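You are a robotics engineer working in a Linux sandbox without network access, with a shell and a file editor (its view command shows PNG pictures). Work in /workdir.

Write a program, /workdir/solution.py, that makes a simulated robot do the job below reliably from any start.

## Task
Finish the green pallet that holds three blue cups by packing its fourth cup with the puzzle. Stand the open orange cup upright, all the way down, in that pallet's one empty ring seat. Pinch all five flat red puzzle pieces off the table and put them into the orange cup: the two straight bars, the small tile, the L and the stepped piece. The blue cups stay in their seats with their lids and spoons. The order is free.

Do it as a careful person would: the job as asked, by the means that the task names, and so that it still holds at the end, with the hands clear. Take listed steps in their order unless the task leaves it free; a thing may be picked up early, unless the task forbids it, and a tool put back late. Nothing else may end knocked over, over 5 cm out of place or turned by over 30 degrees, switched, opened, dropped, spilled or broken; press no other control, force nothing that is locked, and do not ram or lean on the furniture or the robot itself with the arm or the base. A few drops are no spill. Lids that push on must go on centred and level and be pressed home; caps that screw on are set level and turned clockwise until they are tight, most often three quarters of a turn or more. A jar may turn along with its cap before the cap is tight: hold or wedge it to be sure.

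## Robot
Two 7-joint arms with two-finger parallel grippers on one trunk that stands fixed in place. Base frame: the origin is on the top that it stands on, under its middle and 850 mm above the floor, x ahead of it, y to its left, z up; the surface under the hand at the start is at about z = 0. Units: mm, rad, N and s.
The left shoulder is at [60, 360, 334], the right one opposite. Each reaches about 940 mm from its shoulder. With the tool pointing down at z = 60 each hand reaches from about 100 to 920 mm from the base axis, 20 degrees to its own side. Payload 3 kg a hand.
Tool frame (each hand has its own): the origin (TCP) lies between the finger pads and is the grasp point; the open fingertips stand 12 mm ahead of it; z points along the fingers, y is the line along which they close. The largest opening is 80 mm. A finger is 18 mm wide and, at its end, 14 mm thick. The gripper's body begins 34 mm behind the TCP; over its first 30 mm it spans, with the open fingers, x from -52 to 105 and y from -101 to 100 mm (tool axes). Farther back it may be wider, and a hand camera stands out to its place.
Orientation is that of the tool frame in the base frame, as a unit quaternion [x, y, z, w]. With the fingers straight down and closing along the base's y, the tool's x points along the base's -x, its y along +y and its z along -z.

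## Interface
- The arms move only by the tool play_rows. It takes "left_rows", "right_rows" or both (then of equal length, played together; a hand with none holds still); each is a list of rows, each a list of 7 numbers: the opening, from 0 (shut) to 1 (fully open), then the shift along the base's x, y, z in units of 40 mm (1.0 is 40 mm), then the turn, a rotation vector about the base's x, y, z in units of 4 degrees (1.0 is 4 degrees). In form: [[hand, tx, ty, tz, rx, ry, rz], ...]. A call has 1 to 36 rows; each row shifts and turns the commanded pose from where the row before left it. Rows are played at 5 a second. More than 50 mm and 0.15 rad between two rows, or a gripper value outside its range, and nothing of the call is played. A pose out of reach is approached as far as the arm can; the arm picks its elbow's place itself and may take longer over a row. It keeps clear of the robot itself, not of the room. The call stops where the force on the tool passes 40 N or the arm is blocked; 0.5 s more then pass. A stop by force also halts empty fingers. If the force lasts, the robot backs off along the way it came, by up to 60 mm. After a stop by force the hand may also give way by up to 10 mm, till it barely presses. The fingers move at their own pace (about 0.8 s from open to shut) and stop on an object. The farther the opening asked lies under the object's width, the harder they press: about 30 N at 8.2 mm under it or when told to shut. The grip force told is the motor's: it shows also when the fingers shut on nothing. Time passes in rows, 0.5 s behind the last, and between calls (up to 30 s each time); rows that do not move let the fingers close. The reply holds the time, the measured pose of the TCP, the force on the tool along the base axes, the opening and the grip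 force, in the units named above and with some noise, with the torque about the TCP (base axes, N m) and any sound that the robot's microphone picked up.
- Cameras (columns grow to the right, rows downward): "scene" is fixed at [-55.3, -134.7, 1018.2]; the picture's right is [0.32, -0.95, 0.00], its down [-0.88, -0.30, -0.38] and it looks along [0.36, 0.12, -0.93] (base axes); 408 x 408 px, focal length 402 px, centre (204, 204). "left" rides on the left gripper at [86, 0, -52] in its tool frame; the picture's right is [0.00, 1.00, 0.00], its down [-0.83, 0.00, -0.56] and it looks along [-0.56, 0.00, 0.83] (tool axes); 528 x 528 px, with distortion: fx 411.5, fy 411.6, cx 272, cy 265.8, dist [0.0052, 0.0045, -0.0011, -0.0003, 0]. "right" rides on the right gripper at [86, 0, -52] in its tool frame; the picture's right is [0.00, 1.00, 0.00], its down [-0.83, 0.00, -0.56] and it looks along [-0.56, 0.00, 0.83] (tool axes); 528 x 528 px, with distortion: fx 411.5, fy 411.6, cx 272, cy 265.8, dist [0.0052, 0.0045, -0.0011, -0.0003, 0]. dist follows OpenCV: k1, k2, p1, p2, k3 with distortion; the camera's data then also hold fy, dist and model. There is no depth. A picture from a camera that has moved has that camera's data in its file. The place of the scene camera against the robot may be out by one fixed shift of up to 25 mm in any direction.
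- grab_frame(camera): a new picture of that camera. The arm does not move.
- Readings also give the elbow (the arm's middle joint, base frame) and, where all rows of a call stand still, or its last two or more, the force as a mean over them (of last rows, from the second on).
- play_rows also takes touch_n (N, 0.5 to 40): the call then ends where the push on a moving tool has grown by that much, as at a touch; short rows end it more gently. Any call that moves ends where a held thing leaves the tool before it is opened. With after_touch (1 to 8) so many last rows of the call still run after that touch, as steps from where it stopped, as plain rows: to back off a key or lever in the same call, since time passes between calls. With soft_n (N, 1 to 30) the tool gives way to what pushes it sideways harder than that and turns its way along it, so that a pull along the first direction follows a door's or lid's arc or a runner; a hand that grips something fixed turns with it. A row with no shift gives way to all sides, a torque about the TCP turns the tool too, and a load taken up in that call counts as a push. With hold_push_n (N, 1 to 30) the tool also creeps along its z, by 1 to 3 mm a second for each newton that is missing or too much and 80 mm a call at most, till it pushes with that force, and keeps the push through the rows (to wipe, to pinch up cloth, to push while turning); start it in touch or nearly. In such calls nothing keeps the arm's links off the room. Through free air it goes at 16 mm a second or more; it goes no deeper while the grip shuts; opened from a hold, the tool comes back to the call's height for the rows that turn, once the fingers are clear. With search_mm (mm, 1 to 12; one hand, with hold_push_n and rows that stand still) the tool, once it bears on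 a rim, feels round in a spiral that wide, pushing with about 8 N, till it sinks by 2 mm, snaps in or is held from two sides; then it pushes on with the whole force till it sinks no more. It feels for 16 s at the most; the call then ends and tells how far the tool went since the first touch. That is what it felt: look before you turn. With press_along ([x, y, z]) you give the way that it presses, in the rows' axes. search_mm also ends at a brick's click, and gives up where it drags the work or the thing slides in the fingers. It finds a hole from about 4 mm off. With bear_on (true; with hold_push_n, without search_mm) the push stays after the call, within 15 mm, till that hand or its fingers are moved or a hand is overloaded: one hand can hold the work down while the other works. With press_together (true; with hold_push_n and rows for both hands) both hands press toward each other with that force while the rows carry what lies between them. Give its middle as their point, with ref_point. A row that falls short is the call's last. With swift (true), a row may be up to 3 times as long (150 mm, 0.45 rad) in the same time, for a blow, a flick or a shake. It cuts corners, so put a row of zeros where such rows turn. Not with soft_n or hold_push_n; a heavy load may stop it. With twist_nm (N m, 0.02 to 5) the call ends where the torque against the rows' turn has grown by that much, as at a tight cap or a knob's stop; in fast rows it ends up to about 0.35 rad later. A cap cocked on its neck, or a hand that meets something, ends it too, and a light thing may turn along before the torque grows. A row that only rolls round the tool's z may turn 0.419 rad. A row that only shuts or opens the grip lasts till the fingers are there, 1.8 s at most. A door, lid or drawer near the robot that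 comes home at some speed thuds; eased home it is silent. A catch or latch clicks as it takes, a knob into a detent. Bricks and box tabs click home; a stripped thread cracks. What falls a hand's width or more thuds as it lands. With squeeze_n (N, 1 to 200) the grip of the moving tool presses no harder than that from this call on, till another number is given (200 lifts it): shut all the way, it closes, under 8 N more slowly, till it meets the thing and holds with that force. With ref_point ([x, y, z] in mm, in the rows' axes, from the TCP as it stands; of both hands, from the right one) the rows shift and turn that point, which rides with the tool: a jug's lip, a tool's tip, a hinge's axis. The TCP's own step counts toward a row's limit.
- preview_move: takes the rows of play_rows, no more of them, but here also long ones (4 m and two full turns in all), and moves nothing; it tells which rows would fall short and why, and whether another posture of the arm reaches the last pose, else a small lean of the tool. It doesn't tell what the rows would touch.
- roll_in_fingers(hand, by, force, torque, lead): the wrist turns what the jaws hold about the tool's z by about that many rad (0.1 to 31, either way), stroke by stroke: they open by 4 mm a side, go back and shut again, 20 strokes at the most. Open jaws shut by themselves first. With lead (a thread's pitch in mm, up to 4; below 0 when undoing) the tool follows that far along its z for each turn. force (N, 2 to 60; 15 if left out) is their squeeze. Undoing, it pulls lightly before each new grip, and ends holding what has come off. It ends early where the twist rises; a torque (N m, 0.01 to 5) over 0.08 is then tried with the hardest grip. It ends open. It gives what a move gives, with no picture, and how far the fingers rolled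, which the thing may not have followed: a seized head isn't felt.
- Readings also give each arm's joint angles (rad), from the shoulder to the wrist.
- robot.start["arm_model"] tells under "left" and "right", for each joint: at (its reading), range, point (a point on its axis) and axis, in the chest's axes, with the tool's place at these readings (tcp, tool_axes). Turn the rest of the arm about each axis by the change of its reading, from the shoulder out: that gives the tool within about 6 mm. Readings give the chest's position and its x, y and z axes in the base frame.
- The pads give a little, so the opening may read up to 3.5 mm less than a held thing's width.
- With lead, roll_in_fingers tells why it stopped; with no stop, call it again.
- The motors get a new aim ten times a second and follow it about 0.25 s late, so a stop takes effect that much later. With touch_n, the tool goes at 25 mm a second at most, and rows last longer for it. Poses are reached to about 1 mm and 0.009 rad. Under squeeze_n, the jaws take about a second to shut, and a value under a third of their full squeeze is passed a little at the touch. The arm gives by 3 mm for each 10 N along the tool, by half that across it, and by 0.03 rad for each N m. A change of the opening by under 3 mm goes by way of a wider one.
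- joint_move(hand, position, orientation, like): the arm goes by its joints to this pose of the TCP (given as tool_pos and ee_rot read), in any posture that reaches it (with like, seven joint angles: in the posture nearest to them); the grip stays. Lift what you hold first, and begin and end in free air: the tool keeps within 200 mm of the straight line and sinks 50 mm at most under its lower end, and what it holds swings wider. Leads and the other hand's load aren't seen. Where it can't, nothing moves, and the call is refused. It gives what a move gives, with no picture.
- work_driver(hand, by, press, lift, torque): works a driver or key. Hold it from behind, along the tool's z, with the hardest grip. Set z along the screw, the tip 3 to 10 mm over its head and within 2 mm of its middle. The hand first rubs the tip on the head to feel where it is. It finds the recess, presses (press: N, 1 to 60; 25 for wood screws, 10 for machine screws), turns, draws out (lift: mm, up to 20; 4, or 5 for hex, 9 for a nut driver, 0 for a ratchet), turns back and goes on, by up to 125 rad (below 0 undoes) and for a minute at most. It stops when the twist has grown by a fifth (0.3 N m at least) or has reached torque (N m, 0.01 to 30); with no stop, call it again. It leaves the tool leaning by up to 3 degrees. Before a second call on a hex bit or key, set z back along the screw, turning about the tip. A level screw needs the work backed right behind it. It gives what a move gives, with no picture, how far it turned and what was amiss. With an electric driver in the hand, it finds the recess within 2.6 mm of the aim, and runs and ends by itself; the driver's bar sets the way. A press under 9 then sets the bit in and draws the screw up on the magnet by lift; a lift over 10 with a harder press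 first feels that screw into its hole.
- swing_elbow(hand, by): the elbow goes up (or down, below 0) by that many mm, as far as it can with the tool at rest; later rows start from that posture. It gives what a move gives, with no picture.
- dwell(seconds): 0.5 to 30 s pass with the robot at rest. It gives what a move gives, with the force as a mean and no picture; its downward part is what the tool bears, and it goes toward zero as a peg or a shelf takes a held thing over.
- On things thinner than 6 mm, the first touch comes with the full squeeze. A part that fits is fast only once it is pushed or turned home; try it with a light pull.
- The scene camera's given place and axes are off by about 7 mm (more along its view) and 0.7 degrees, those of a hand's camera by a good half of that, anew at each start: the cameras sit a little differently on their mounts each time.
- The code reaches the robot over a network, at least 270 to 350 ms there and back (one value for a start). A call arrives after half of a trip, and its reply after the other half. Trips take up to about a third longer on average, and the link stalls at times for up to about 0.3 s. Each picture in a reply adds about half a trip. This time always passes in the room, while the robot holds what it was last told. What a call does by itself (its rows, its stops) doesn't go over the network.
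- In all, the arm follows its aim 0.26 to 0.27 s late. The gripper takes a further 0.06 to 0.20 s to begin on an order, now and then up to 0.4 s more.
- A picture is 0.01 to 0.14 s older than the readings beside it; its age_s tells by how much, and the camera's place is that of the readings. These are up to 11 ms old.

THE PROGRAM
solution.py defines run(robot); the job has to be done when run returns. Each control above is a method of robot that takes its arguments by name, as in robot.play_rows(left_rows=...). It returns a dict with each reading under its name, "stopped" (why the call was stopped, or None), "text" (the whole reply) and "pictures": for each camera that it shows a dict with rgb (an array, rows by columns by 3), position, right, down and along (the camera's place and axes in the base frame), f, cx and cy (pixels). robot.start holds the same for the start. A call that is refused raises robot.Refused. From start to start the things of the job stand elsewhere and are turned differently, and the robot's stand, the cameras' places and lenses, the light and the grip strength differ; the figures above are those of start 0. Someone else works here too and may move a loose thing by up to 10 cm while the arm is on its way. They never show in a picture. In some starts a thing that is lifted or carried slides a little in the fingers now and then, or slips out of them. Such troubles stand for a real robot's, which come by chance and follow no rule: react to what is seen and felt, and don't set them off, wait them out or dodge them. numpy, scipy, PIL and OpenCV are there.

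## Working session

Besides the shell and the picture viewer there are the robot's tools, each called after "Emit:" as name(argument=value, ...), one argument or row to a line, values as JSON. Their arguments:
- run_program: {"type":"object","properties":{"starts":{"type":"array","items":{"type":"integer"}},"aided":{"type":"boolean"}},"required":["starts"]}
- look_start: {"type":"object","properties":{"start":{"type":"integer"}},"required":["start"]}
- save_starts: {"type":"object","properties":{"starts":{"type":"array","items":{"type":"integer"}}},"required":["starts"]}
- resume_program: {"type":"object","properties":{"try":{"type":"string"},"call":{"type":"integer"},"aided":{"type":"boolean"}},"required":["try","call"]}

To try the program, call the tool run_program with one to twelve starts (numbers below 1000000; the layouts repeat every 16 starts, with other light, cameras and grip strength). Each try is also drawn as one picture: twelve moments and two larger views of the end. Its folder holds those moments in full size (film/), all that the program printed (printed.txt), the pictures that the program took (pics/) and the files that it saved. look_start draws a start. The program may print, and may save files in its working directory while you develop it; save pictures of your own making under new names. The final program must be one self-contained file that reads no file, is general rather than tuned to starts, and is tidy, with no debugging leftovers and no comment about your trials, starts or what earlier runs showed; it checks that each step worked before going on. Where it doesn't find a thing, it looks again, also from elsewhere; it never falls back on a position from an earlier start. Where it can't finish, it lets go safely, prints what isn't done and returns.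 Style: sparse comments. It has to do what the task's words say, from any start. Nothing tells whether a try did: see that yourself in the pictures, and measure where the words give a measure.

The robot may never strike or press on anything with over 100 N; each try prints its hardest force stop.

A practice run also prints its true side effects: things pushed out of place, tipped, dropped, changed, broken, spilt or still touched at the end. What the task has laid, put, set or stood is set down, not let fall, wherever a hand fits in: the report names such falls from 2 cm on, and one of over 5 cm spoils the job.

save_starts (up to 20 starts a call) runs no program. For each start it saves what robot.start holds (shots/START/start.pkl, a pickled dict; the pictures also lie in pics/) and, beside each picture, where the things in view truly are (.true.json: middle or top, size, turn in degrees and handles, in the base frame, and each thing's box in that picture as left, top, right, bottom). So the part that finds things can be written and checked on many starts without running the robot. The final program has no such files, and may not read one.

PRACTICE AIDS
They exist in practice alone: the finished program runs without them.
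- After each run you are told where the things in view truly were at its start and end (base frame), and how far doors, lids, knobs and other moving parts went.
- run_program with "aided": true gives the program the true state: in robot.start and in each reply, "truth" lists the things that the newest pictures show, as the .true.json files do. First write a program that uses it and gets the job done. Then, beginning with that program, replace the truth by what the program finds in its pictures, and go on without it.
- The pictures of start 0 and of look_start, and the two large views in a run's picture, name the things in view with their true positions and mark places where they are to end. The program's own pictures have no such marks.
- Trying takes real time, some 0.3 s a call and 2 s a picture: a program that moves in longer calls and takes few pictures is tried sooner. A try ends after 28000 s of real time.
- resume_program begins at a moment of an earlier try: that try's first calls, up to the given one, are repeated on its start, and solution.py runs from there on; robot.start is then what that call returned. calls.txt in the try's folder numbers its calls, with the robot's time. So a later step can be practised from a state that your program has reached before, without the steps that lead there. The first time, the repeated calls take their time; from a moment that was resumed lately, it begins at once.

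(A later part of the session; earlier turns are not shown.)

```bash
cd /workdir; sed -n 1,520p main.py
```

```text
"""Seat the orange cup in the loaded pallet, then pinch the five red puzzle pieces into it.

Units are mm and degrees. A pose is [x, y, z, yaw, pitch, roll]; all angles 0 is fingers down.
A prism is [x, y, angle, half length, half width, corner radius, top] and reaches down for ever.
"""
import contextlib
import copy
import functools
import heapq
import itertools
from collections import namedtuple

import cv2
import numpy as np
from scipy.optimize import least_squares, minimize
from scipy.spatial.transform import Rotation

DOWN = np.diag([-1.0, 1.0, -1.0])
UP = np.array([0.0, 0.0, 1.0])
CAMERA_AT = np.array([86.0, 0.0, -52.0])
CAMERA_AXIS = np.array([-0.5626, 0.0, 0.8267])
CAMERA_ELEVATION = 55.8
FULL_GAP = 80.0
SQUEEZE = 25.0
PATIENCE = 10

PIECE_COUNT = 5
THICKNESS = 6.0
CUP_HEIGHT = 95.0
CUP_TAPER = 0.14
RIM_INNER, RIM_OUTER = 38.5, 41.0
LOOP_TOP = 79.0
PINCH_DEPTH = 12.0
WALL = 4.0
WAIST_LEVEL, WAIST = 38.0, 64.0
LYING_TILT = 82.0
SEAT_FLOOR = 27.0
RING_TOP = 29.5
POST_TOP = 51.0
LID_LEVEL = 124.0
TABLE_MIDDLE, TABLE_REACH = np.array([380.0, -200.0, 0.0]), 600.0
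SEATS = np.array([[-57.5, -52.5], [57.5, -52.5], [57.5, 52.5], [-57.5, 52.5]])


class Setback(Exception):
    """A step did not work. The job looks again and has another go."""


# ---------------------------------------------------------------- geometry

def heading(angle):
    angle = np.radians(angle)
    return np.stack([np.cos(angle), np.sin(angle), np.zeros_like(angle)], axis=-1)


def bearing(vector):
    return np.degrees(np.arctan2(vector[1], vector[0]))


def wrap(angle, around=0.0):
    return (angle - around + 180) % 360 - 180 + around


def unit(vector):
    return vector / np.linalg.norm(vector)


def apart(a, b):
    return np.hypot(a[0] - b[0], a[1] - b[1])


def turned(xy, angle):
    c, s, _ = heading(angle)
    return np.asarray(xy, float) @ np.array([[c, s], [-s, c]])


def frame(pose):
    return Rotation.from_euler("ZYX", pose[3:], degrees=True).as_matrix() @ DOWN


def to_base(pose, points):
    return pose[:3] + points @ frame(pose).T


def to_tool(pose, points):
    return (points - pose[:3]) @ frame(pose)


def shifted(pose, by):
    return pose + np.r_[by, 0, 0, 0]


def backed(pose, by):
    return shifted(pose, -by * frame(pose)[:, 2])


def wrist_of(pose):
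    return to_base(pose, -207 * UP)


def pose_with(tool_point, target, yaw, pitch=0.0, roll=0.0):
    pose = np.array([0, 0, 0, yaw, pitch, roll], float)
    return shifted(pose, target - to_base(pose, np.asarray(tool_point, float)))


def view_pose(target, distance, yaw, elevation):
    return pose_with(CAMERA_AT + distance * CAMERA_AXIS, target, yaw, elevation - CAMERA_ELEVATION)


def between(a, b, step, turn):
    count = max(np.linalg.norm(b[:3] - a[:3]) / step, np.abs(b[3:] - a[3:]).sum() / turn, 1)
    return list(np.linspace(a, b, int(np.ceil(count)) + 1)[1:])


def box(x, y, half_x, half_y, top=0.0, angle=0.0):
    return [x, y, angle, half_x, half_y, 0.0, top]


def disc(x, y, radius, top=0.0):
    return [x, y, 0.0, 0.0, 0.0, radius, top]


def laid(prisms, x, y, yaw, z=0.0):
    prisms = np.array(prisms, float)
    prisms[:, :2] = turned(prisms[:, :2], yaw) + [x, y]
    prisms[:, 2] += yaw
    prisms[:, 6] += z
    return prisms


def side_distances(points, prisms):
    c, s, _ = heading(prisms[:, 2]).T
    dx, dy = points[:, :1] - prisms[:, 0], points[:, 1:2] - prisms[:, 1]
    u, v = np.abs(dx * c + dy * s) - prisms[:, 3], np.abs(dy * c - dx * s) - prisms[:, 4]
    return np.hypot(np.maximum(u, 0), np.maximum(v, 0)) + np.minimum(np.maximum(u, v), 0) - prisms[:, 5]


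def clearance(points, prisms, enough=40.0):
    """Least distance from the points to the prisms, negative inside."""
    middle = points.mean(axis=0, keepdims=True)
    spread = np.linalg.norm((points - middle)[:, :2], axis=1).max()
    near = side_distances(middle, prisms)[0] < spread + enough
    prisms = prisms[near & (prisms[:, 6] > points[:, 2].min() - enough)]
    if not len(prisms):
        return enough
    points = points[points[:, 2] < prisms[:, 6].max() + enough]
    side, up = side_distances(points, prisms), points[:, 2:] - prisms[:, 6]
    distance = np.hypot(np.maximum(side, 0), np.maximum(up, 0)) + np.minimum(np.maximum(side, up), 0)
    return min(distance.min(), enough)


def shell(xs, ys, zs, step):
    axes = [np.linspace(lo, hi, int(np.ceil((hi - lo) / step)) + 1) for lo, hi in (xs, ys, zs)]
    points = np.stack(np.meshgrid(*axes), axis=-1).reshape(-1, 3)
    return points[((points == points.min(axis=0)) | (points == points.max(axis=0))).any(axis=1)]


def circle(radius, z, count=36):
    return radius * heading(np.arange(count) * 360 / count) + z * UP


# ---------------------------------------------------------------- models

# The hand behind its fingers, as ranges along the tool's axes and the spacing of test points.
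HAND_BLOCKS = [
    ((-23, 23), (-102, 102), (-60, -34), 11),
    ((-31, 31), (-102, 102), (-148, -60), 24),
    ((-52, -30), (-17, 17), (-82, -46), 12),
    ((70, 108), (-15, 15), (-82, -48), 12),
    ((31, 70), (-8, 8), (-98, -66), 16),
    ((-44, 44), (-44, 44), (-260, -100), 32),
]
HAND_BODY = np.vstack([shell(*block) for block in HAND_BLOCKS])
HAND_PRISMS = np.array([box(np.mean(xs), 0, np.ptp(xs) / 2, ys[1], zs[1]) for xs, ys, zs, _ in HAND_BLOCKS])


def finger_points(gap):
    points = []
    for z in (12, 6, 0, -5, -10, -15, -20, -25, -34):
        thick, wide = np.interp(z, [-25, -5], [26, 14.5]), np.interp(z, [-34, -5], [11, 9])
        points += [(x * wide, side * (gap / 2 + y * thick), z)
                   for x in (-1, 0, 1) for y in (0, 0.5, 1) for side in (-1, 1)]
    return np.array(points)


def hand_points(gap):
    return np.vstack([finger_points(gap), HAND_BODY])


# The cup about the middle of its foot, with its loop along x.
CUP_SLEEVE = np.vstack([circle(26.6, 1.9, 72), circle(36.2, 65, 72)])
CUP_COLLAR = np.vstack([circle(39.0, 68.8, 72), circle(RIM_OUTER, CUP_HEIGHT - 1, 72)])
CUP_LOOP = shell((44, 58), (-10.5, 10.5), (65, LOOP_TOP), 7)
CUP_POINTS = np.vstack([*(circle(26.5 + CUP_TAPER * z, z) for z in (0, 20, 40, 60, 80)),
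                        circle(RIM_OUTER, CUP_HEIGHT), CUP_LOOP])


class Cup(namedtuple("Cup", "foot axes")):
    @classmethod
    def standing(cls, foot, loop):
        return cls(foot, Rotation.from_euler("z", loop, degrees=True).as_matrix())

    @property
    def tilt(self):
        return round(np.degrees(np.arccos(min(self.axes[2, 2], 1))), 2)

    @property
    def on_its_foot(self):
        return self.tilt < 15 and self.foot[2] < 12

    @property
    def rim(self):
        return self.at(CUP_HEIGHT * UP)

    def at(self, points):
        return self.foot + points @ self.axes.T

    def moved(self, shift, turn=(0, 0, 0), pivot=0.0):
        turn = Rotation.from_rotvec(turn, degrees=True).as_matrix()
        return Cup(pivot + turn @ (self.foot - pivot) + shift, turn @ self.axes)

    def carried(self, pose, to):
        return Cup(to_base(to, to_tool(pose, self.foot)), frame(to) @ frame(pose).T @ self.axes)

    def prisms(self):
        rings = [(self.at(z * UP), 27.5 + CUP_TAPER * z) for z in (0, 30, 60, CUP_HEIGHT)]
        discs = [disc(x, y, radius, z + radius * np.sin(np.radians(self.tilt))) for (x, y, z), radius in rings]
        loop = self.at(CUP_LOOP)
        return np.array(discs + [disc(*loop.mean(axis=0)[:2], 13, loop[:, 2].max())])


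class Pattern:
    """A flat outline as weighted points: +1 where its colour is, -1 just beside it."""

    def __init__(self, solid, band, step, thickness=0.0, holes=None, hidden=None):
        solid = np.array(solid, float)
        reach = (np.hypot(*solid[:, :2].T) + np.hypot(*solid[:, 3:5].T) + solid[:, 5]).max() + band
        line = (np.arange(-np.ceil(reach / step), np.ceil(reach / step)) + 0.5) * step
        points = np.stack(np.meshgrid(line, line), axis=-1).reshape(-1, 2)
        distance = side_distances(points, solid).min(axis=1)
        if holes:
            distance = np.maximum(distance, -side_distances(points, np.array(holes)).min(axis=1))
        keep = distance < band
        if hidden:
            keep &= side_distances(points, np.array(hidden)).min(axis=1) > 0
        weights = np.clip(-2 * distance[keep] / step, -1, 1)
        self.points, self.weights = points[keep], weights / weights[weights > 0].sum()
        self.step, self.thickness = step, thickness
        self.half = int(np.linalg.norm(self.points, axis=1).max() / step) + 2

    @functools.lru_cache(maxsize=None)
    def kernel(self, angle):
        kernel = np.zeros((2 * self.half + 1,) * 2, np.float32)
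        columns, rows = np.rint(turned(self.points, angle) / self.step + self.half).astype(int).T
        np.add.at(kernel, (rows, columns), self.weights)
        return kernel


# A grip is (x, y, direction of closing, width, how little it is liked).
Shape = namedtuple("Shape", "name prisms grips pattern")
Piece = namedtuple("Piece", "shape x y z yaw")


def shapes(name, boxes, grips):
    for flip in (1, -1) if len(boxes) > 1 else (1,):
        prisms = [box(x, flip * y, half_x, half_y, THICKNESS) for x, y, half_x, half_y in boxes]
        pattern = Pattern(prisms, 7, 1.0, THICKNESS - 1)
        yield Shape(name, prisms, [(x, flip * y, *rest) for x, y, *rest in grips], pattern)


SHAPES = [
    *shapes("bar", [(0, 0, 21.5, 8.5)],
            [(0, 0, 90, 17, 0), (10, 0, 90, 17, 2), (-10, 0, 90, 17, 2), (0, 0, 0, 43, 12)]),
    *shapes("tile", [(0, 0, 17, 12)],
            [(0, 0, 90, 24, 0), (7, 0, 90, 24, 2), (-7, 0, 90, 24, 2), (0, 0, 0, 34, 4)]),
    *shapes("L", [(0, -8.5, 22.5, 7), (13.5, 0, 9, 15.5)],
            [(-10, -8.5, 90, 14, 0), (-15, -8.5, 90, 14, 2), (13.5, 0, 90, 31, 3),
             (13.5, 12, 0, 18, 6), (0, -8.5, 0, 45, 12)]),
    *shapes("stepped piece", [(0, 7, 21, 7.5), (9.75, 0, 11.25, 14.5)],
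            [(9.75, 0, 90, 29, 0), (-15, 7, 90, 15, 2), (9.75, -13.5, 0, 22.5, 9), (0, 7, 0, 42, 10)]),
]

PALLET = [box(0, 0, 106.5, 101.5, 30)] + [
    box(*(seat + 37 * heading(angle)[:2]), 7.5, 5.5, POST_TOP, angle) for seat in SEATS for angle in (0, 90, 180, 270)]
PALLET_RINGS = Pattern([disc(*seat, 44) for seat in SEATS], 8, 2.5, holes=[disc(*seat, 29.5) for seat in SEATS])
SEAT_RING = Pattern([disc(0, 0, 60)], 7, 1.0, holes=[disc(0, 0, 29.5)],
                    hidden=[box(*(65 * heading(angle)[:2]), 27, 65, angle=angle) for angle in range(0, 360, 15)])
# The three lids about the empty seat, for either kind of corner that this seat can be.
LID_PLACES = [(SEATS[1:] - SEATS[0]) * [1, flip] for flip in (1, -1)]
LID_PATTERNS = [Pattern([disc(*place, 46) for place in places], 15, 2.5, 10) for places in LID_PLACES]

# The suction tool's stand, the vacuum unit, the table, its duct and the conveyor, about the tool's axis.
HOLDER = [box(-78, -43, 40, 24, 50, 27.5), box(1, -1, 49.5, 38.5, 49.5, 27.5)]
HOLDER_PATTERN = Pattern(HOLDER, 10, 2.5, 10, hidden=[disc(0, 0, 36), box(27, 13, 35, 23, angle=27.5)])
STATION = HOLDER + [
    disc(0, 0, 30, 113), disc(0, 0, 35, 100), disc(-36, -4, 8, 90), disc(22, 26, 9, 100),
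    box(-111, -31, 17, 4, 40, 27.5), box(-101, -85.5, 21, 45.5, 37.5), disc(-77.5, -240, 159, 35),
    box(-57, -260, 92, 97, 208), box(-19, -165, 43, 20, 190), disc(16, -141, 20, 145),
    box(-10, -170, 50, 24, 235), box(-10, -230, 45, 50, 261),
    box(-885, 0, 1000, 2000), box(150, 0, 35, 2000, -8), box(285, 0, 100, 2000, 28),
]
ROBOT_STAND = np.array([disc(60, -360, 80, 420), disc(60, 360, 80, 420), disc(-10, 0, 60, 150), disc(-10, 0, 35, 1000)])
TABLE = np.array([box(0, 0, 2000, 2000)])


def in_work_area(point):
    return np.abs(point - TABLE_MIDDLE).max() < TABLE_REACH and side_distances(point[None], ROBOT_STAND).min() > 20


def piece_prisms(piece):
    return laid(piece.shape.prisms, piece.x, piece.y, piece.yaw, piece.z)


def piece_corners(piece):
    return np.array([(*(turned((u * half_x, v * half_y), angle) + (x, y)), top - down)
                     for x, y, angle, half_x, half_y, _, top in piece_prisms(piece)
                     for u in (-1, 1) for v in (-1, 1) for down in (0, THICKNESS)])


def pallet_outline(pallet):
    x, y, angle, half_x, half_y = pallet[0, :5]
    return np.array([(*(turned((u * (half_x + 4), v * (half_y + 4)), angle) + (x, y)), z)
                     for u in (-1, 1) for v in (-1, 1) for z in (0, pallet[:, 6].max())])


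# ---------------------------------------------------------------- seeing

class View:
    """One picture of a hand camera, sorted into colours."""

    def __init__(self, picture, gap, mount):
        self.focal = np.array([picture["f"], picture.get("fy", picture["f"])], float)
        self.centre = np.array([picture["cx"], picture["cy"]], float) - 0.5
        self.given_place = np.array(picture["position"], float)
        self.given_axes = Rotation.from_matrix([picture[k] for k in ("right", "down", "along")]).as_matrix()
        self.remount(mount)

        matrix = np.array([[self.focal[0], 0, self.centre[0]], [0, self.focal[1], self.centre[1]], [0, 0, 1]])
        rgb = np.ascontiguousarray(np.asarray(picture["rgb"])[..., :3], np.float32)
        rgb = cv2.undistort(rgb, matrix, np.array(picture.get("dist", np.zeros(5)), float))
        rgb = cv2.GaussianBlur(rgb, (0, 0), 0.6) + 1
        grey = rgb[(rgb.max(axis=2) < 1.25 * rgb.min(axis=2)) & (rgb.min(axis=2) > 70)]
        table = np.percentile(grey, 70, axis=0) if len(grey) > 5000 else np.full(3, 160.0)
        r, g, b = np.moveaxis(rgb / table.astype(np.float32), 2, 0)
        warm = (r > 1.4 * g) & (r > 1.6 * b) & (r > 0.25)
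        yellowness = (g - b) / np.maximum(r - b, 1e-3)
        self.layers = {
            "pale": np.minimum(np.minimum(r, g), b),
            "grey": np.maximum(np.maximum(r, g), b) < 1.5 * np.minimum(np.minimum(r, g), b),
            "red": warm & (r > 1.55 * g) & (yellowness < 0.2) & (r - g > 0.4 * cv2.dilate(r - g, np.ones((5, 5)))),
            "orange": warm & (yellowness > 0.24),
            "green": (g > 1.3 * r) & (g > 1.6 * b) & (r > b) & (g > 0.15),
            "dark green": (g > 1.6 * r) & (g > 1.3 * b) & (b > r) & (g > 0.15),
            "blue": (b > 1.7 * r) & (b > 1.2 * g) & (b > 0.25),
            "black": np.maximum(np.maximum(r, g), b) < 0.4,
        }
        rows, columns = np.indices(r.shape)
        self.seen = (rows < self.centre[1] + 0.26 * self.focal[1]) | (
            np.abs(columns - self.centre[0]) < self.focal[0] * gap / 220 - 6)
        self.seen[:3] = self.seen[-3:] = self.seen[:, :3] = self.seen[:, -3:] = False

    def remount(self, mount):
        self.place = self.given_place + mount[:3] @ self.given_axes
        self.axes = Rotation.from_rotvec(mount[3:], degrees=True).as_matrix().T @ self.given_axes

    def carried(self, pose, to):
        """This view as if the hand had been at another pose."""
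        view = copy.copy(self)
        view.place, view.axes = to_base(to, to_tool(pose, self.place)), self.axes @ frame(pose) @ frame(to).T
        view.seen = np.ones_like(self.seen)
        return view

    def project(self, points):
        local = (points - self.place) @ self.axes.T
        return local[..., :2] / np.maximum(local[..., 2:], 1e-3) * self.focal + self.centre

    def ray(self, pixel):
        return np.r_[(pixel - self.centre) / self.focal, 1] @ self.axes

    def on_level(self, pixel, z):
        ray = self.ray(pixel)
        return self.place + np.multiply.outer((z - self.place[2]) / min(ray[2], -1e-3), ray)

    def sample(self, image, points):
        """The image's values at a 2D array of points, and whether each point is in sight."""
        pixels = np.clip(self.project(points), -9, 9999).astype(np.float32)
        return [cv2.remap(layer.astype(np.float32), pixels, None, cv2.INTER_LINEAR) for layer in (image, self.seen)]

    def blobs(self, colour, thinnest=1):
        """(middle pixel, area at unit distance, whether wholly in sight) of each patch of a colour."""
        mask = (self.layers[colour] & self.seen).astype(np.uint8)
        mask = cv2.morphologyEx(mask, cv2.MORPH_OPEN, np.ones((thinnest, thinnest), np.uint8))
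        count, labels, stats, middles = cv2.connectedComponentsWithStats(mask)
        cut = set(np.unique(labels[cv2.dilate((~self.seen).astype(np.uint8), np.ones((3, 3))) > 0]))
        return [(middles[i], stats[i, 4] / self.focal.prod(), i not in cut)
                for i in range(1, count) if stats[i, 4] > 50]


def climb(score, start, steps, tries=800):
    simplex = np.vstack([start, start + np.diag(steps)])
    result = minimize(lambda x: -score(x), start, method="Nelder-Mead",
                      options={"initial_simplex": simplex, "xatol": 0.05, "fatol": 1e-4, "maxfev": tries})
    return -result.fun, result.x


def chart(views, layer, around, half, step, thickness=0.0):
    """The mean of a layer of all views, drawn on the level of a point as a square about it."""
    line = np.arange(-half, half + 1) * step
    grid = around + np.stack([*np.meshgrid(line, line), np.zeros((len(line),) * 2)], axis=-1)
    total, count = np.zeros((2, len(line), len(line)), np.float32)
    for view in views:
        value, seen = view.sample(view.layers[layer], grid + thickness / 2 * UP)
        if thickness:
            value, seen = np.minimum((value, seen), view.sample(view.layers[layer], grid - thickness / 2 * UP))
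        total += value * seen
        count += seen
    return total / np.maximum(count, 1e-3) * (count > 0.5)


def locate(views, colour, patterns, around, reach, angles):
    """Best (score, pattern number, [x, y, yaw]) on the level of a point, within reach of it."""
    step = patterns[0].step
    span = int(reach / step)
    half = span + max(pattern.half for pattern in patterns)
    image = chart(views, colour, around, half, step, patterns[0].thickness)
    smooth = cv2.GaussianBlur(image, (0, 0), 1.0)
    found = []
    for number, pattern in enumerate(patterns):
        window = slice(half - span - pattern.half, half + span + pattern.half + 1)
        starts = []
        for angle in angles:
            match = cv2.matchTemplate(image[window, window], pattern.kernel(angle), cv2.TM_CCORR)
            _, peak, _, corner = cv2.minMaxLoc(match)
            starts.append((peak, *((np.array(corner) - span) * step), angle))

        def score(x):
            pixels = ((turned(pattern.points, x[2]) + x[:2]) / step + half).astype(np.float32)
            return float(cv2.remap(smooth, pixels[None], None, cv2.INTER_LINEAR)[0] @ pattern.weights)

        value, place = climb(score, np.array(max(starts)[1:]), [step, step, 2.0])
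        found.append((value, number, place + [around[0], around[1], 0]))
    return max(found, key=lambda entry: entry[0])


def fit_mount(views):
    """The camera's offset on its mount that makes all sightings of the red pieces agree."""
    groups = []
    for view in views:
        for pixel, _, whole in view.blobs("red"):
            if not whole:
                continue
            point = view.on_level(pixel, THICKNESS / 2)
            group = next((g for g in groups if apart(g[0], point) < 18), None)
            if group is None:
                groups.append((point, [(view, pixel)]))
            else:
                group[1].append((view, pixel))
    groups = [group for group in groups if len(group[1]) >= 3]
    if not groups:
        return None

    def misfit(x):
        for view in views:
            view.remount(x[:6])
        points = x[6:].reshape(-1, 3)
        errors = [(view.project(point) - pixel) / 0.4
                  for point, (_, sightings) in zip(points, groups) for view, pixel in sightings]
        return np.concatenate(errors + [(points[:, 2] - THICKNESS / 2) / 0.5, x[:6] / [4, 4, 7, 0.5, 0.5, 0.5]])

    x = np.concatenate([np.zeros(6)] + [point for point, _ in groups])
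    for loss in ("soft_l1", "cauchy"):
        x = least_squares(misfit, x, loss=loss, f_scale=1.5, max_nfev=60).x
    return x[:6]


def flat_things(views, colour):
    """Middles of the piece-sized patches of a colour, their heights found by crossing the views."""
    levels = np.arange(-12.0, 140.0)
    spots = [(view, *blob) for view in views for blob in view.blobs(colour)]
    spots.sort(key=lambda spot: (not spot[3], -spot[2]))
    middles = []
    while spots:
        view, pixel, area, whole = spots.pop(0)
        line = view.on_level(pixel, levels)
        depth = (line - view.place) @ view.axes[2]
        misses = np.array([np.linalg.norm(other.project(line) - at, axis=1) / other.focal[0]
                           * np.linalg.norm(line - other.place, axis=1)
                           if other is not view else np.full(len(levels), 99.0)
                           for other, at, _, _ in spots]).reshape(-1, len(levels))
        trust = np.array([1.0 if spot[3] and whole else 0.0 for spot in spots])
        support = trust @ np.exp(-(misses / 3) ** 2) + 0.4 * np.exp(-((levels - THICKNESS / 2) / 3) ** 2)
        best = int(np.argmax(support))
        if 150 < area * depth[best] ** 2 < 3000 and in_work_area(line[best]):
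            spots = [spot for spot, miss in zip(spots, misses[:, best]) if miss > 14]
            if all(np.linalg.norm(line[best] - middle) > 20 for middle in middles):
                middles.append(line[best])
    return middles


def fit_piece(views, middle, reach=14, colour="red"):
    z = middle[2] - THICKNESS / 2
    z = 0.0 if abs(z) < 3.5 else z
    around = np.array([middle[0], middle[1], z + THICKNESS / 2])
    patterns = [shape.pattern for shape in SHAPES]
    score, number, (x, y, yaw) = locate(views, colour, patterns, around, reach, range(0, 360, 9))
    return score, Piece(SHAPES[number], x, y, z, yaw)


def find_pieces(views, colour, least_score):
    pieces = []
    fits = [fit_piece(views, middle, colour=colour) for middle in flat_things(views, colour)]
    for score, piece in sorted(fits, key=lambda fit: -fit[0]):
        if score > least_score and all(apart(piece[1:], other[1:]) > 12 for other in pieces):
            pieces.append(piece)
    return pieces


def find_station(views):
    guesses = [view.on_level(pixel, 75.0) for view in views for pixel, _, _ in view.blobs("dark green")]
    fits = []
```

```bash
cd /workdir; sed -n 520,1010p main.py
```

```text
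    fits = []
    while guesses:
        x, y, _ = guesses[0]
        guesses = [guess for guess in guesses if apart(guess, (x, y)) > 30]
        fits.append(locate(views, "black", [HOLDER_PATTERN], np.array([x, y, 44.0]), 60, range(0, 360, 4)))
    score, _, place = max(fits, key=lambda fit: fit[0], default=(0, 0, None))
    return laid(STATION, *place) if score > 0.45 else None


def rim_contrast(views, middles):
    """How well a pale lip round a darker inside shows about each of these points."""
    total, count = np.zeros((2, len(middles)))
    for view in views:
        lip, seen = view.sample(view.layers["pale"], middles[:, None] + circle(RIM_INNER + 1.0, 0, 60))
        wall, _ = view.sample(view.layers["pale"], middles[:, None] + circle(RIM_INNER - 1.2, 0, 60))
        grey, _ = view.sample(view.layers["grey"], middles[:, None] + circle(RIM_INNER - 2.5, 0, 60))
        total += (np.tanh(8 * (lip - wall) / (lip + wall + 0.2)) * grey * seen).sum(axis=1)
        count += seen.sum(axis=1)
    return total / np.maximum(count, 36)


def fit_rim(views, around, reach, free_height=False):
    line = np.arange(-reach, reach + 0.1, 1.25)
    heights = np.arange(-6, 30, 2.0) if free_height else [0.0]
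    middles = around + np.array(list(itertools.product(line, line, heights)))
    best = middles[np.argmax(rim_contrast(views, middles))]
    free = 3 if free_height else 2
    score, x = climb(lambda x: rim_contrast(views, np.r_[x, best[free:]][None])[0], best[:free], np.full(free, 0.6))
    return score, np.r_[x, best[free:]]


def fit_loop(views, cup):
    """The cup turned about its axis so that its loop lies where the edges show it."""
    edges = [(r, side * t, 0, 1) for r in (46, 49, 52, 54) for side in (-1, 1) for t in (6, 10.5)]
    edges += [(r, t, 1, 0) for r in (47, 54, 58) for t in (-5, -2, 2, 5)]
    edges = np.array(edges, float)
    angles = np.arange(0, 360, 3)
    flat = np.array([[turned(edges[:, :2] + side * edges[:, 2:], angle) for angle in angles] for side in (-1.2, 1.2)])
    points = cup.at(np.concatenate([flat, np.full((*flat.shape[:3], 1), LOOP_TOP)], axis=3))
    in_sight = [view for view in views if view.sample(view.seen, points[0])[1].mean() > 0.9] or views
    view = max(in_sight, key=lambda view: unit(view.place - cup.rim) @ cup.axes[:, 2])
    (a, seen), (b, _) = (view.sample(view.layers["pale"], side) for side in points)
    grey, _ = view.sample(view.layers["grey"], points[0])
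    strength = (np.minimum(np.abs(a - b) / (a + b + 0.2), 0.04) * seen * grey * (points[0, ..., 2] > 0)).mean(axis=1)
    return cup.moved(0, angles[np.argmax(strength)] * cup.axes[:, 2], cup.foot)


def sleeve_is_orange(views, foot):
    """False only if the cup's side is well in sight and has another colour."""
    orange = total = 0.0
    for view in views:
        normals = heading(bearing(view.place - foot) + np.arange(-40, 41, 10))
        points = np.array([foot + (26 + CUP_TAPER * z) * normals + z * UP for z in range(28, 53, 8)])
        rays = view.place - points
        value, seen = view.sample(view.layers["orange"], points)
        seen *= (rays * normals).sum(axis=2) > 0.48 * np.linalg.norm(rays, axis=2)
        orange, total = orange + (value * seen).sum(), total + seen.sum()
    return total < 20 or orange > 0.15 * total


def find_standing_cup(views, around, reach):
    """The upright cup that stands on the level of a point, within reach of it."""
    step = 1.5
    span, half = int(reach / step), int(RIM_OUTER / step)
    pale = cv2.GaussianBlur(chart(views, "pale", around + CUP_HEIGHT * UP, span + half, step), (0, 0), 0.6)
    slope = np.gradient(np.log(pale + 0.1))
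    steepness = np.hypot(*slope) + 0.03
    offsets = np.mgrid[-half:half + 1, -half:half + 1] * step
    radius = np.hypot(*offsets) + 1e-6
    ring = np.exp(-((radius - RIM_INNER) / 1.2) ** 2)
    votes = sum(cv2.matchTemplate(part / steepness, (ring * offset / radius).astype(np.float32), cv2.TM_CCORR)
                for part, offset in zip(slope, offsets))
    fits = []
    for _ in range(4):
        corner = cv2.minMaxLoc(votes)[3]
        cv2.circle(votes, corner, 20, 0, -1)
        fits.append(fit_rim(views, around + np.r_[(np.array(corner) - span) * step, CUP_HEIGHT], 4))
    for score, rim in sorted(fits, key=lambda fit: -fit[0]):
        foot = rim - CUP_HEIGHT * UP
        if score > 0.4 and in_work_area(foot) and (apart(foot, around) < 25 or sleeve_is_orange(views, foot)):
            return fit_loop(views, Cup.standing(foot, 0))
    return None


def hull(view, points):
    return cv2.convexHull(np.clip(view.project(points), -3000, 3000).astype(np.float32))


def sleeve_edge(view, near):
    """Pixels along the outline of the largest orange patch near a point, where that outline is in sight."""
    orange = view.layers["orange"].astype(np.uint8)
    for operation in (cv2.MORPH_CLOSE, cv2.MORPH_OPEN):
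        orange = cv2.morphologyEx(orange, operation, np.ones((5, 5)))
    outlines = cv2.findContours(orange * view.seen, cv2.RETR_EXTERNAL, cv2.CHAIN_APPROX_NONE)[0]
    outlines = [outline for outline in outlines
                if np.linalg.norm(np.cross(unit(view.ray(outline[:, 0].mean(axis=0))), near - view.place)) < 55]
    edge = max(outlines, key=cv2.contourArea, default=np.zeros((0, 1, 2), int))[:, 0]
    edge = edge[cv2.erode(view.seen.astype(np.uint8), np.ones((3, 3)))[edge[:, 1], edge[:, 0]] > 0]
    return edge[::len(edge) // 80 + 1].astype(float) if len(edge) > 60 else []


def sleeve_misses(view, edge, cup):
    """How far inside the outline of the cup's sleeve these pixels lie."""
    sleeve, collar = hull(view, cup.at(CUP_SLEEVE)), hull(view, cup.at(CUP_COLLAR))
    misses = np.array([cv2.pointPolygonTest(sleeve, tuple(pixel), True) for pixel in edge])
    if (view.place - cup.foot) @ cup.axes[:, 2] > CUP_COLLAR[0, 2]:
        misses = np.minimum(misses, [-cv2.pointPolygonTest(collar, tuple(pixel), True) for pixel in edge])
    return misses - 0.5


def sleeve_filling(view, cup):
    """The share of the place where the sleeve should show that is orange."""
    place = cv2.fillPoly(np.zeros(view.seen.shape, np.uint8), [np.int32(hull(view, cup.at(CUP_SLEEVE)))], 1)
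    cv2.fillPoly(place, [np.int32(hull(view, cup.at(CUP_COLLAR)))], 0)
    place = (place > 0) & view.seen
    return view.layers["orange"][place].sum() / (place.sum() + 1)


def fit_sleeve(sightings, cup, axes, pivot, give):
    """(share of the edges that fit, cup) after shifting along three axes and turning about the first two."""
    def moved(x):
        return cup.moved(axes @ x[:3], axes[:, :2] @ x[3:], pivot)

    def misses(x):
        return np.concatenate([sleeve_misses(view, edge, moved(x)) for view, edge in sightings])

    def misfit(x, scale):
        errors = misses(x)
        return np.r_[np.sign(errors) * scale * np.sqrt(np.log1p((errors / scale) ** 2)), x / give]

    x = np.zeros(5)
    for scale in (12.0, 2.0):
        x = least_squares(lambda x: misfit(x - 100, scale), x + 100, diff_step=1e-3, xtol=1e-4, max_nfev=25).x - 100
    return np.mean(np.abs(misses(x)) < 2.5), moved(x)


def fit_held_cup(view, pose, cup):
    """Where the cup hangs in the fingers, given where it should. None if it does not show."""
    edge = sleeve_edge(view, cup.at(WAIST_LEVEL * UP))
    if not len(edge):
        return None
    share, cup = fit_sleeve([(view, edge)], cup, frame(pose), pose[:3], np.array([1.0, 0.3, 2.0, 1.0, 1.5]))
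    return cup if share > 0.3 else None


def orange_spots(views):
    """The points above the table where sightings of orange cross, the best supported first."""
    levels = np.arange(-90.0, 170.0, 4)
    blobs = [(view, pixel, area) for view in views for pixel, area, _ in view.blobs("orange", 5)]
    crossings = []
    for view, pixel, _ in blobs:
        line = view.on_level(pixel, levels)
        support = 0
        for other, at, area in blobs:
            depth = np.linalg.norm(line - other.place, axis=1)
            miss = np.linalg.norm(other.project(line) - at, axis=1) / other.focal[0] * depth
            support += np.minimum(area * depth ** 2 / 600, 1) * np.exp(-(miss / 30) ** 2)
        best = np.argmax(support * (levels > 25))
        crossings.append((support[best] ** 3 / support.max() ** 2, line[best]))
    spots = []
    for support, point in sorted(crossings, key=lambda crossing: -crossing[0]):
        if support > 1.1 and in_work_area(point) and all(apart(point, spot) > 70 for spot in spots):
            spots.append(point)
    return spots


def find_fallen_cup(views):
    """The cup in any attitude, by the outline of its sleeve."""
    for middle in orange_spots(views)[:6]:
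        sightings = [(view, sleeve_edge(view, middle)[::2]) for view in views]
        sightings = sorted((sighting for sighting in sightings if len(sighting[1])),
                           key=lambda sighting: -cv2.contourArea(np.float32(sighting[1])))[:4]
        if len(sightings) < 2:
            continue
        guesses = [Cup.standing(middle - 30 * UP, 0).moved(0, tilt * heading(angle), middle)
                   for tilt, step in ((20, 90), (55, 60), (LYING_TILT, 30), (125, 90)) for angle in range(0, 360, step)]
        guesses.sort(key=lambda cup: sum(np.abs(sleeve_misses(view, edge, cup)).mean() for view, edge in sightings))
        fits = [fit_sleeve(sightings, cup, cup.axes, middle, np.full(5, 40.0)) for cup in guesses[:10]]
        share, cup = max(fits, key=lambda fit: fit[0])
        if share > 0.4 and np.mean([sleeve_filling(view, cup) for view, _ in sightings]) > 0.5:
            return fit_loop(views, cup)
    return None


def blot_out(views, colour, outline):
    for view in views:
        corners = np.rint(hull(view, outline)).astype(np.int32)
        view.layers[colour] = cv2.fillPoly(view.layers[colour].astype(np.uint8), [corners], 0) > 0


# ---------------------------------------------------------------- moving

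class Arm:
    def __init__(self, robot, side):
        self.robot, self.side = robot, side
        self.sign = 1 if side == "right" else -1
        self.shoulder = np.array([60.0, -360.0 * self.sign, 334.0])
        self.reply = robot.start
        self.mount = np.zeros(6)
        self.aim_gap = self.gap
        self.pose = np.zeros(6)
        self.pose = self.measured()

    @property
    def gap(self):
        return self.reply[self.side + "_finger_gap"]

    def measured(self):
        axes = Rotation.from_quat(self.reply[self.side + "_ee_rot"]).as_matrix()
        yaw, pitch, roll = Rotation.from_matrix(axes @ DOWN).as_euler("ZYX", degrees=True)
        return np.r_[self.reply[self.side + "_tool_pos"], wrap(yaw, self.pose[3]), pitch, roll]

    def azimuth(self, point):
        return bearing(point[:2] - self.shoulder[:2])

    def easy_yaw(self, point):
        """The yaw in the middle of the wrist's range."""
        return self.azimuth(point) + 35 * self.sign

    def stretch(self, pose):
        """Distance from the shoulder to the last joint but two."""
        axis, wrist = frame(pose)[:, 2], wrist_of(pose)
        inward = -heading(self.azimuth(wrist))
        inward -= axis * (inward @ axis)
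        return np.linalg.norm(wrist + 88 * inward / np.linalg.norm(inward) - self.shoulder)

    def strain(self, pose):
        """0 well inside the arm's reach, 1 about at its limit."""
        stretch = self.stretch(pose)
        twist = abs(pose[3] - self.easy_yaw(wrist_of(pose)))
        return max(0, (225 - stretch) / 30, (stretch - 665) / 40, (twist - 110) / 35)

    def raised(self, pose, height):
        """The pose at a travelling height, and far enough out for the elbow."""
        pose = shifted(pose, max(0, height - pose[2]) * UP)
        outward = heading(np.clip(self.azimuth(wrist_of(pose)), -50, 50))
        while apart(pose, self.shoulder) < 250 or self.stretch(pose) < 235:
            pose = shifted(pose, 10 * outward)
        return pose

    def pose_at(self, point, axes):
        pose = np.r_[point, Rotation.from_matrix(axes @ DOWN).as_euler("ZYX", degrees=True)]
        pose[3] = wrap(pose[3], self.easy_yaw(wrist_of(pose)))
        return pose

    def rows(self, poses):
        rows = []
        for a, b in zip([self.pose, *poses], poses):
            turn = Rotation.from_matrix(frame(b) @ frame(a).T).as_rotvec(degrees=True)
            rows.append(np.r_[np.clip(self.aim_gap / FULL_GAP, 0, 1), (b[:3] - a[:3]) / 40, turn / 4].tolist())
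        return rows

    def steps(self, waypoints, step, turn):
        return [pose for a, b in zip([self.pose, *waypoints], waypoints) for pose in between(a, b, step, turn)]

    def call(self, control, **arguments):
        try:
            return getattr(self.robot, control)(**arguments)
        except self.robot.Refused as refusal:
            raise Setback(f"the robot refused a move ({refusal})") from refusal

    def reaches(self, waypoints):
        poses = self.steps(waypoints, 1000, 60)
        poses = [poses[i] for i in np.unique(np.linspace(0, len(poses) - 1, 36).round().astype(int))]
        return "fall short" not in self.call("preview_move", **{self.side + "_rows": self.rows(poses)})["text"]

    def play(self, poses, **options):
        """Run through these poses. True if the last one was reached."""
        for first in range(0, len(poses), 35):
            part = poses[max(first - 1, 0):first + 35]
            self.reply = self.call("play_rows", **{self.side + "_rows": self.rows(part)}, **options)
            self.pose = part[-1]
            if not self.reply["stopped"] and np.abs(self.measured() - self.pose).max() > 3:
                self.reply = self.call("play_rows", **{self.side + "_rows": self.rows([self.pose] * 3)})
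            error = self.measured() - self.pose
            if self.reply["stopped"] or np.abs(error).max() > 5:
                self.pose = self.pose + error
                return False
            self.pose = self.pose + 0.4 * error
        return True

    def move(self, *waypoints, step=45.0):
        if not self.play(self.steps(waypoints, step, 8) + [waypoints[-1]]):
            raise Setback(f"a move ended early ({self.reply['stopped']})")

    def feel(self, *waypoints, force=3.0, creep=0.0, creep_step=0.8):
        """Move until something is touched, creeping over the last stretch. True if it touched."""
        end = waypoints[-1]
        brisk = [pose for pose in self.steps(waypoints, 4.0, 2) if np.linalg.norm(pose[:3] - end[:3]) >= creep]
        return not self.play(brisk + between(brisk[-1] if brisk else self.pose, end, creep_step, 2), touch_n=force)

    def rise(self):
        self.play(self.steps([self.raised(self.pose, 330)], 45, 8))

    def park(self):
        """Go up out of the other arm's way."""
        self.play(self.steps([self.raised(self.pose, 390), np.array([260.0, -380 * self.sign, 790, 0, 0, 0])], 45, 8))

    def withdraw(self):
        self.play(self.steps([backed(self.pose, 55)], 15, 8))

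    def untwist(self):
        """Bring the elbow back up if it has wandered to a side."""
        if abs(self.reply[self.side + "_joint angles"][2]) < 1.0:
            return
        self.rise()
        azimuth = self.azimuth(wrist_of(self.pose))
        like = np.radians([self.sign * azimuth, 0, 0, 115, 0, 75, self.sign * (azimuth - self.pose[3])])
        with contextlib.suppress(Setback):
            self.reply = self.call("joint_move", hand=self.side, position=self.pose[:3].tolist(), like=like.tolist(),
                                   orientation=Rotation.from_matrix(frame(self.pose)).as_quat().tolist())
            self.pose = self.measured()

    def set_gap(self, gap, rise=0.0):
        self.aim_gap = gap
        self.play([shifted(self.pose, rise * UP)] * 3, squeeze_n=SQUEEZE)

    def holds(self):
        return self.aim_gap == 0 and self.gap > 1.2

    def look(self):
        return View(self.robot.grab_frame(camera=self.side)["pictures"][self.side], self.gap, self.mount)


# ---------------------------------------------------------------- the job

Pinch = namedtuple("Pinch", "pose hover gap width piece")


class Hold(namedtuple("Hold", "cost pick entry put goal gap width")):
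    """A way to move the cup. The open fingers come by the entry pose."""

    @property
    def hover(self):
        return backed(self.entry, 45)


def cheapest(holds, count):
    return sorted((hold for hold in holds if hold.cost < 100), key=lambda hold: hold.cost)[:count]


# Views as (azimuth from the shoulder, distance of the target, elevation, yaw off the azimuth).
SWEEP = [(-30, 330, 90, 0), (-32, 620, 70, 0), (-5, 620, 68, 0), (10, 330, 90, 0), (22, 620, 68, 0),
         (50, 780, 56, 0), (50, 560, 72, 0), (72, 640, 66, 0), (55, 330, 90, 0)]
WIDE_SWEEP = [(70, 330, 85, 40), (62, 620, 65, 30), (35, 700, 62, -40), (30, 430, 80, 90), (8, 680, 62, 50),
              (-5, 400, 80, -70), (-20, 680, 62, -40), (-30, 480, 75, 90), (-50, 560, 70, 30), (-65, 330, 90, 0)]


class Job:
    def __init__(self, robot):
        self.arm = Arm(robot, "right")
        self.calibrated = False
        self.station = self.spare_pallet = self.loaded_pallet = self.seat = self.cup = None
        self.pieces, self.strays = [], []
        self.seated = False
        self.packed = 0
        self.failed_pinches, self.trouble_spots = [], []

    # -- what is where

    def obstacles(self, without=None, above=-np.inf):
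        parts = [ROBOT_STAND, TABLE if self.station is None else self.station, self.spare_pallet, self.loaded_pallet]
        parts += [piece_prisms(piece) for piece in self.pieces + self.strays if piece is not without]
        if self.cup and self.cup is not without:
            parts.append(self.cup.prisms())
        prisms = np.vstack([part for part in parts if part is not None])
        return prisms[prisms[:, 6] > above]

    def free_corner(self, point):
        """The way out of the loaded pallet if this point is its empty seat, else zero."""
        return heading(bearing(self.seat[:2] - self.loaded_pallet[0, :2])) * (apart(point, self.seat) < 1)

    def route(self, goal, load=np.zeros((0, 3))):
        """Waypoints to a pose, at the lowest height that keeps the hand and its load well clear."""
        arm, prisms = self.arm, self.obstacles()
        points = np.vstack([hand_points(max(arm.gap, arm.aim_gap)), load])
        for height in (100, 160, 220, 290, 360):
            start, end = arm.raised(arm.pose, height), arm.raised(goal, height)
            path = [start] + [arm.raised(pose, height) for pose in between(start, end, 44, 24)]
            if all(clearance(to_base(pose, points), prisms) > 18 for pose in path):
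                break
        return path + [goal]

    def approach(self, way):
        """Follow a route. Its last stretch goes by feel if it passes close to something."""
        arm, prisms = self.arm, self.obstacles()
        points, (*_, top, goal) = hand_points(max(arm.gap, arm.aim_gap)), [arm.pose, *way]
        if all(clearance(to_base(pose, points), prisms) > 12 for pose in between(top, goal, 15, 8)):
            return arm.move(*way)
        arm.move(*way[:-1], top)
        if arm.feel(goal, force=4.0):
            raise Setback("the hand touched something on its way down")

    def look_from(self, target, distance, yaw, elevation):
        arm = self.arm
        pose = view_pose(target, distance, yaw, elevation)
        while arm.stretch(pose) > 680 and elevation > 46:
            elevation -= 2
            pose = view_pose(target, distance, yaw, elevation)
        pose[3] = wrap(yaw, arm.easy_yaw(pose))
        arm.untwist()
        arm.aim_gap = FULL_GAP
        arm.play(arm.steps(self.route(arm.raised(pose, 0)), 45, 8))
        return arm.look()

    def sweep(self, places):
        arm = self.arm
        if abs(places[0][0] - arm.azimuth(arm.pose)) > abs(places[-1][0] - arm.azimuth(arm.pose)):
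            places = places[::-1]
        arm.rise()
        return [self.look_from(arm.shoulder * [1, 1, 0] + distance * heading(azimuth), 540, azimuth + yaw, elevation)
                for azimuth, distance, elevation, yaw in places]

    def calibrate(self, views):
        arm = self.arm
        marks = flat_things(views, "red")
        if not marks:
            return
        middle = np.median(marks, axis=0)
        azimuth = arm.azimuth(middle)
        target = arm.shoulder * [1, 1, 0] + np.clip(apart(middle, arm.shoulder), 400, 500) * heading(azimuth)
        views += [self.look_from(target, 430, azimuth + yaw, elevation)
                  for yaw, elevation in ((-70, 70), (60, 62), (140, 78))]
        mount = fit_mount(views)
        if mount is not None:
            arm.mount, self.calibrated = mount, True
        for view in views:
            view.remount(arm.mount)

    def find_pallets(self, views):
        lid_level, ring_level = TABLE_MIDDLE + LID_LEVEL * UP, TABLE_MIDDLE + RING_TOP * UP
        score, number, place = locate(views, "blue", LID_PATTERNS, lid_level, TABLE_REACH, range(0, 360, 4))
        if score > 0.4 and (self.seat is None or apart(place, self.seat) > 12):
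            self.set_loaded_pallet(place, number)
        if self.seat is not None:
            for colour in ("green", "dark green"):
                blot_out(views, colour, pallet_outline(self.loaded_pallet))
        score, _, place = locate(views, "green", [PALLET_RINGS], ring_level, TABLE_REACH, range(0, 180, 4))
        if score > 0.3:
            self.spare_pallet = laid(PALLET, *place)
            blot_out(views, "green", pallet_outline(self.spare_pallet))

    def set_loaded_pallet(self, place, number):
        lids = LID_PLACES[number]
        middle = lids[1] / 2
        spoons = lids + 50 * (lids - middle) / np.linalg.norm(middle)
        prisms = [*laid(PALLET, *middle, 0), *(disc(*lid, 49, 132) for lid in lids),
                  *(disc(*spoon, 36, 151) for spoon in spoons)]
        self.loaded_pallet = laid(prisms, *place)
        self.seat = np.array([place[0], place[1], SEAT_FLOOR])

    def find_cup(self, views, around, reach):
        cup = find_standing_cup(views, around * [1, 1, 0], reach)
        if cup is None and self.seat is not None:
            cup = find_standing_cup(views, self.seat, 110)
        return cup or find_fallen_cup(views)

    def survey(self, wide):
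        views = self.sweep(SWEEP)
        if wide:
            views += self.sweep(WIDE_SWEEP)
        if wide and self.seat is not None:
            views += [self.look_from(self.seat, 400, self.arm.azimuth(self.seat) + yaw, 54) for yaw in (-70, 0, 70)]
        if not self.calibrated:
            self.calibrate(views)
        self.find_pallets(views)
        if self.station is None:
            self.station = find_station(views)
        if not self.seated:
            self.cup = self.find_cup(views, TABLE_MIDDLE, TABLE_REACH)
        if self.cup:
            blot_out(views, "red", self.cup.at(circle(RIM_OUTER, CUP_HEIGHT)))
        self.pieces, self.strays = find_pieces(views, "red", 0.15), find_pieces(views, "green", 0.6)

    # -- the cup

    def measure_seat(self):
        middle = np.r_[self.loaded_pallet[0, :2], LID_LEVEL]
        view = self.look_from(middle, 380, self.arm.azimuth(middle), 62)
        score, number, place = locate([view], "blue", LID_PATTERNS, middle, 200, range(0, 360, 4))
        if score < 0.5:
            raise Setback("the three blue cups are not where they were")
        target = np.r_[place[:2], RING_TOP]
        view = self.look_from(target, 280, self.arm.azimuth(target), 78)
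        score, _, (x, y, _) = locate([view], "green", [SEAT_RING], target, 15, [0])
        if score < 0.6:
            raise Setback("the fourth seat does not look empty")
        self.set_loaded_pallet((x, y, place[2]), number)

    def look_for_cup(self):
        arm, target = self.arm, self.cup.at(60 * UP)
```

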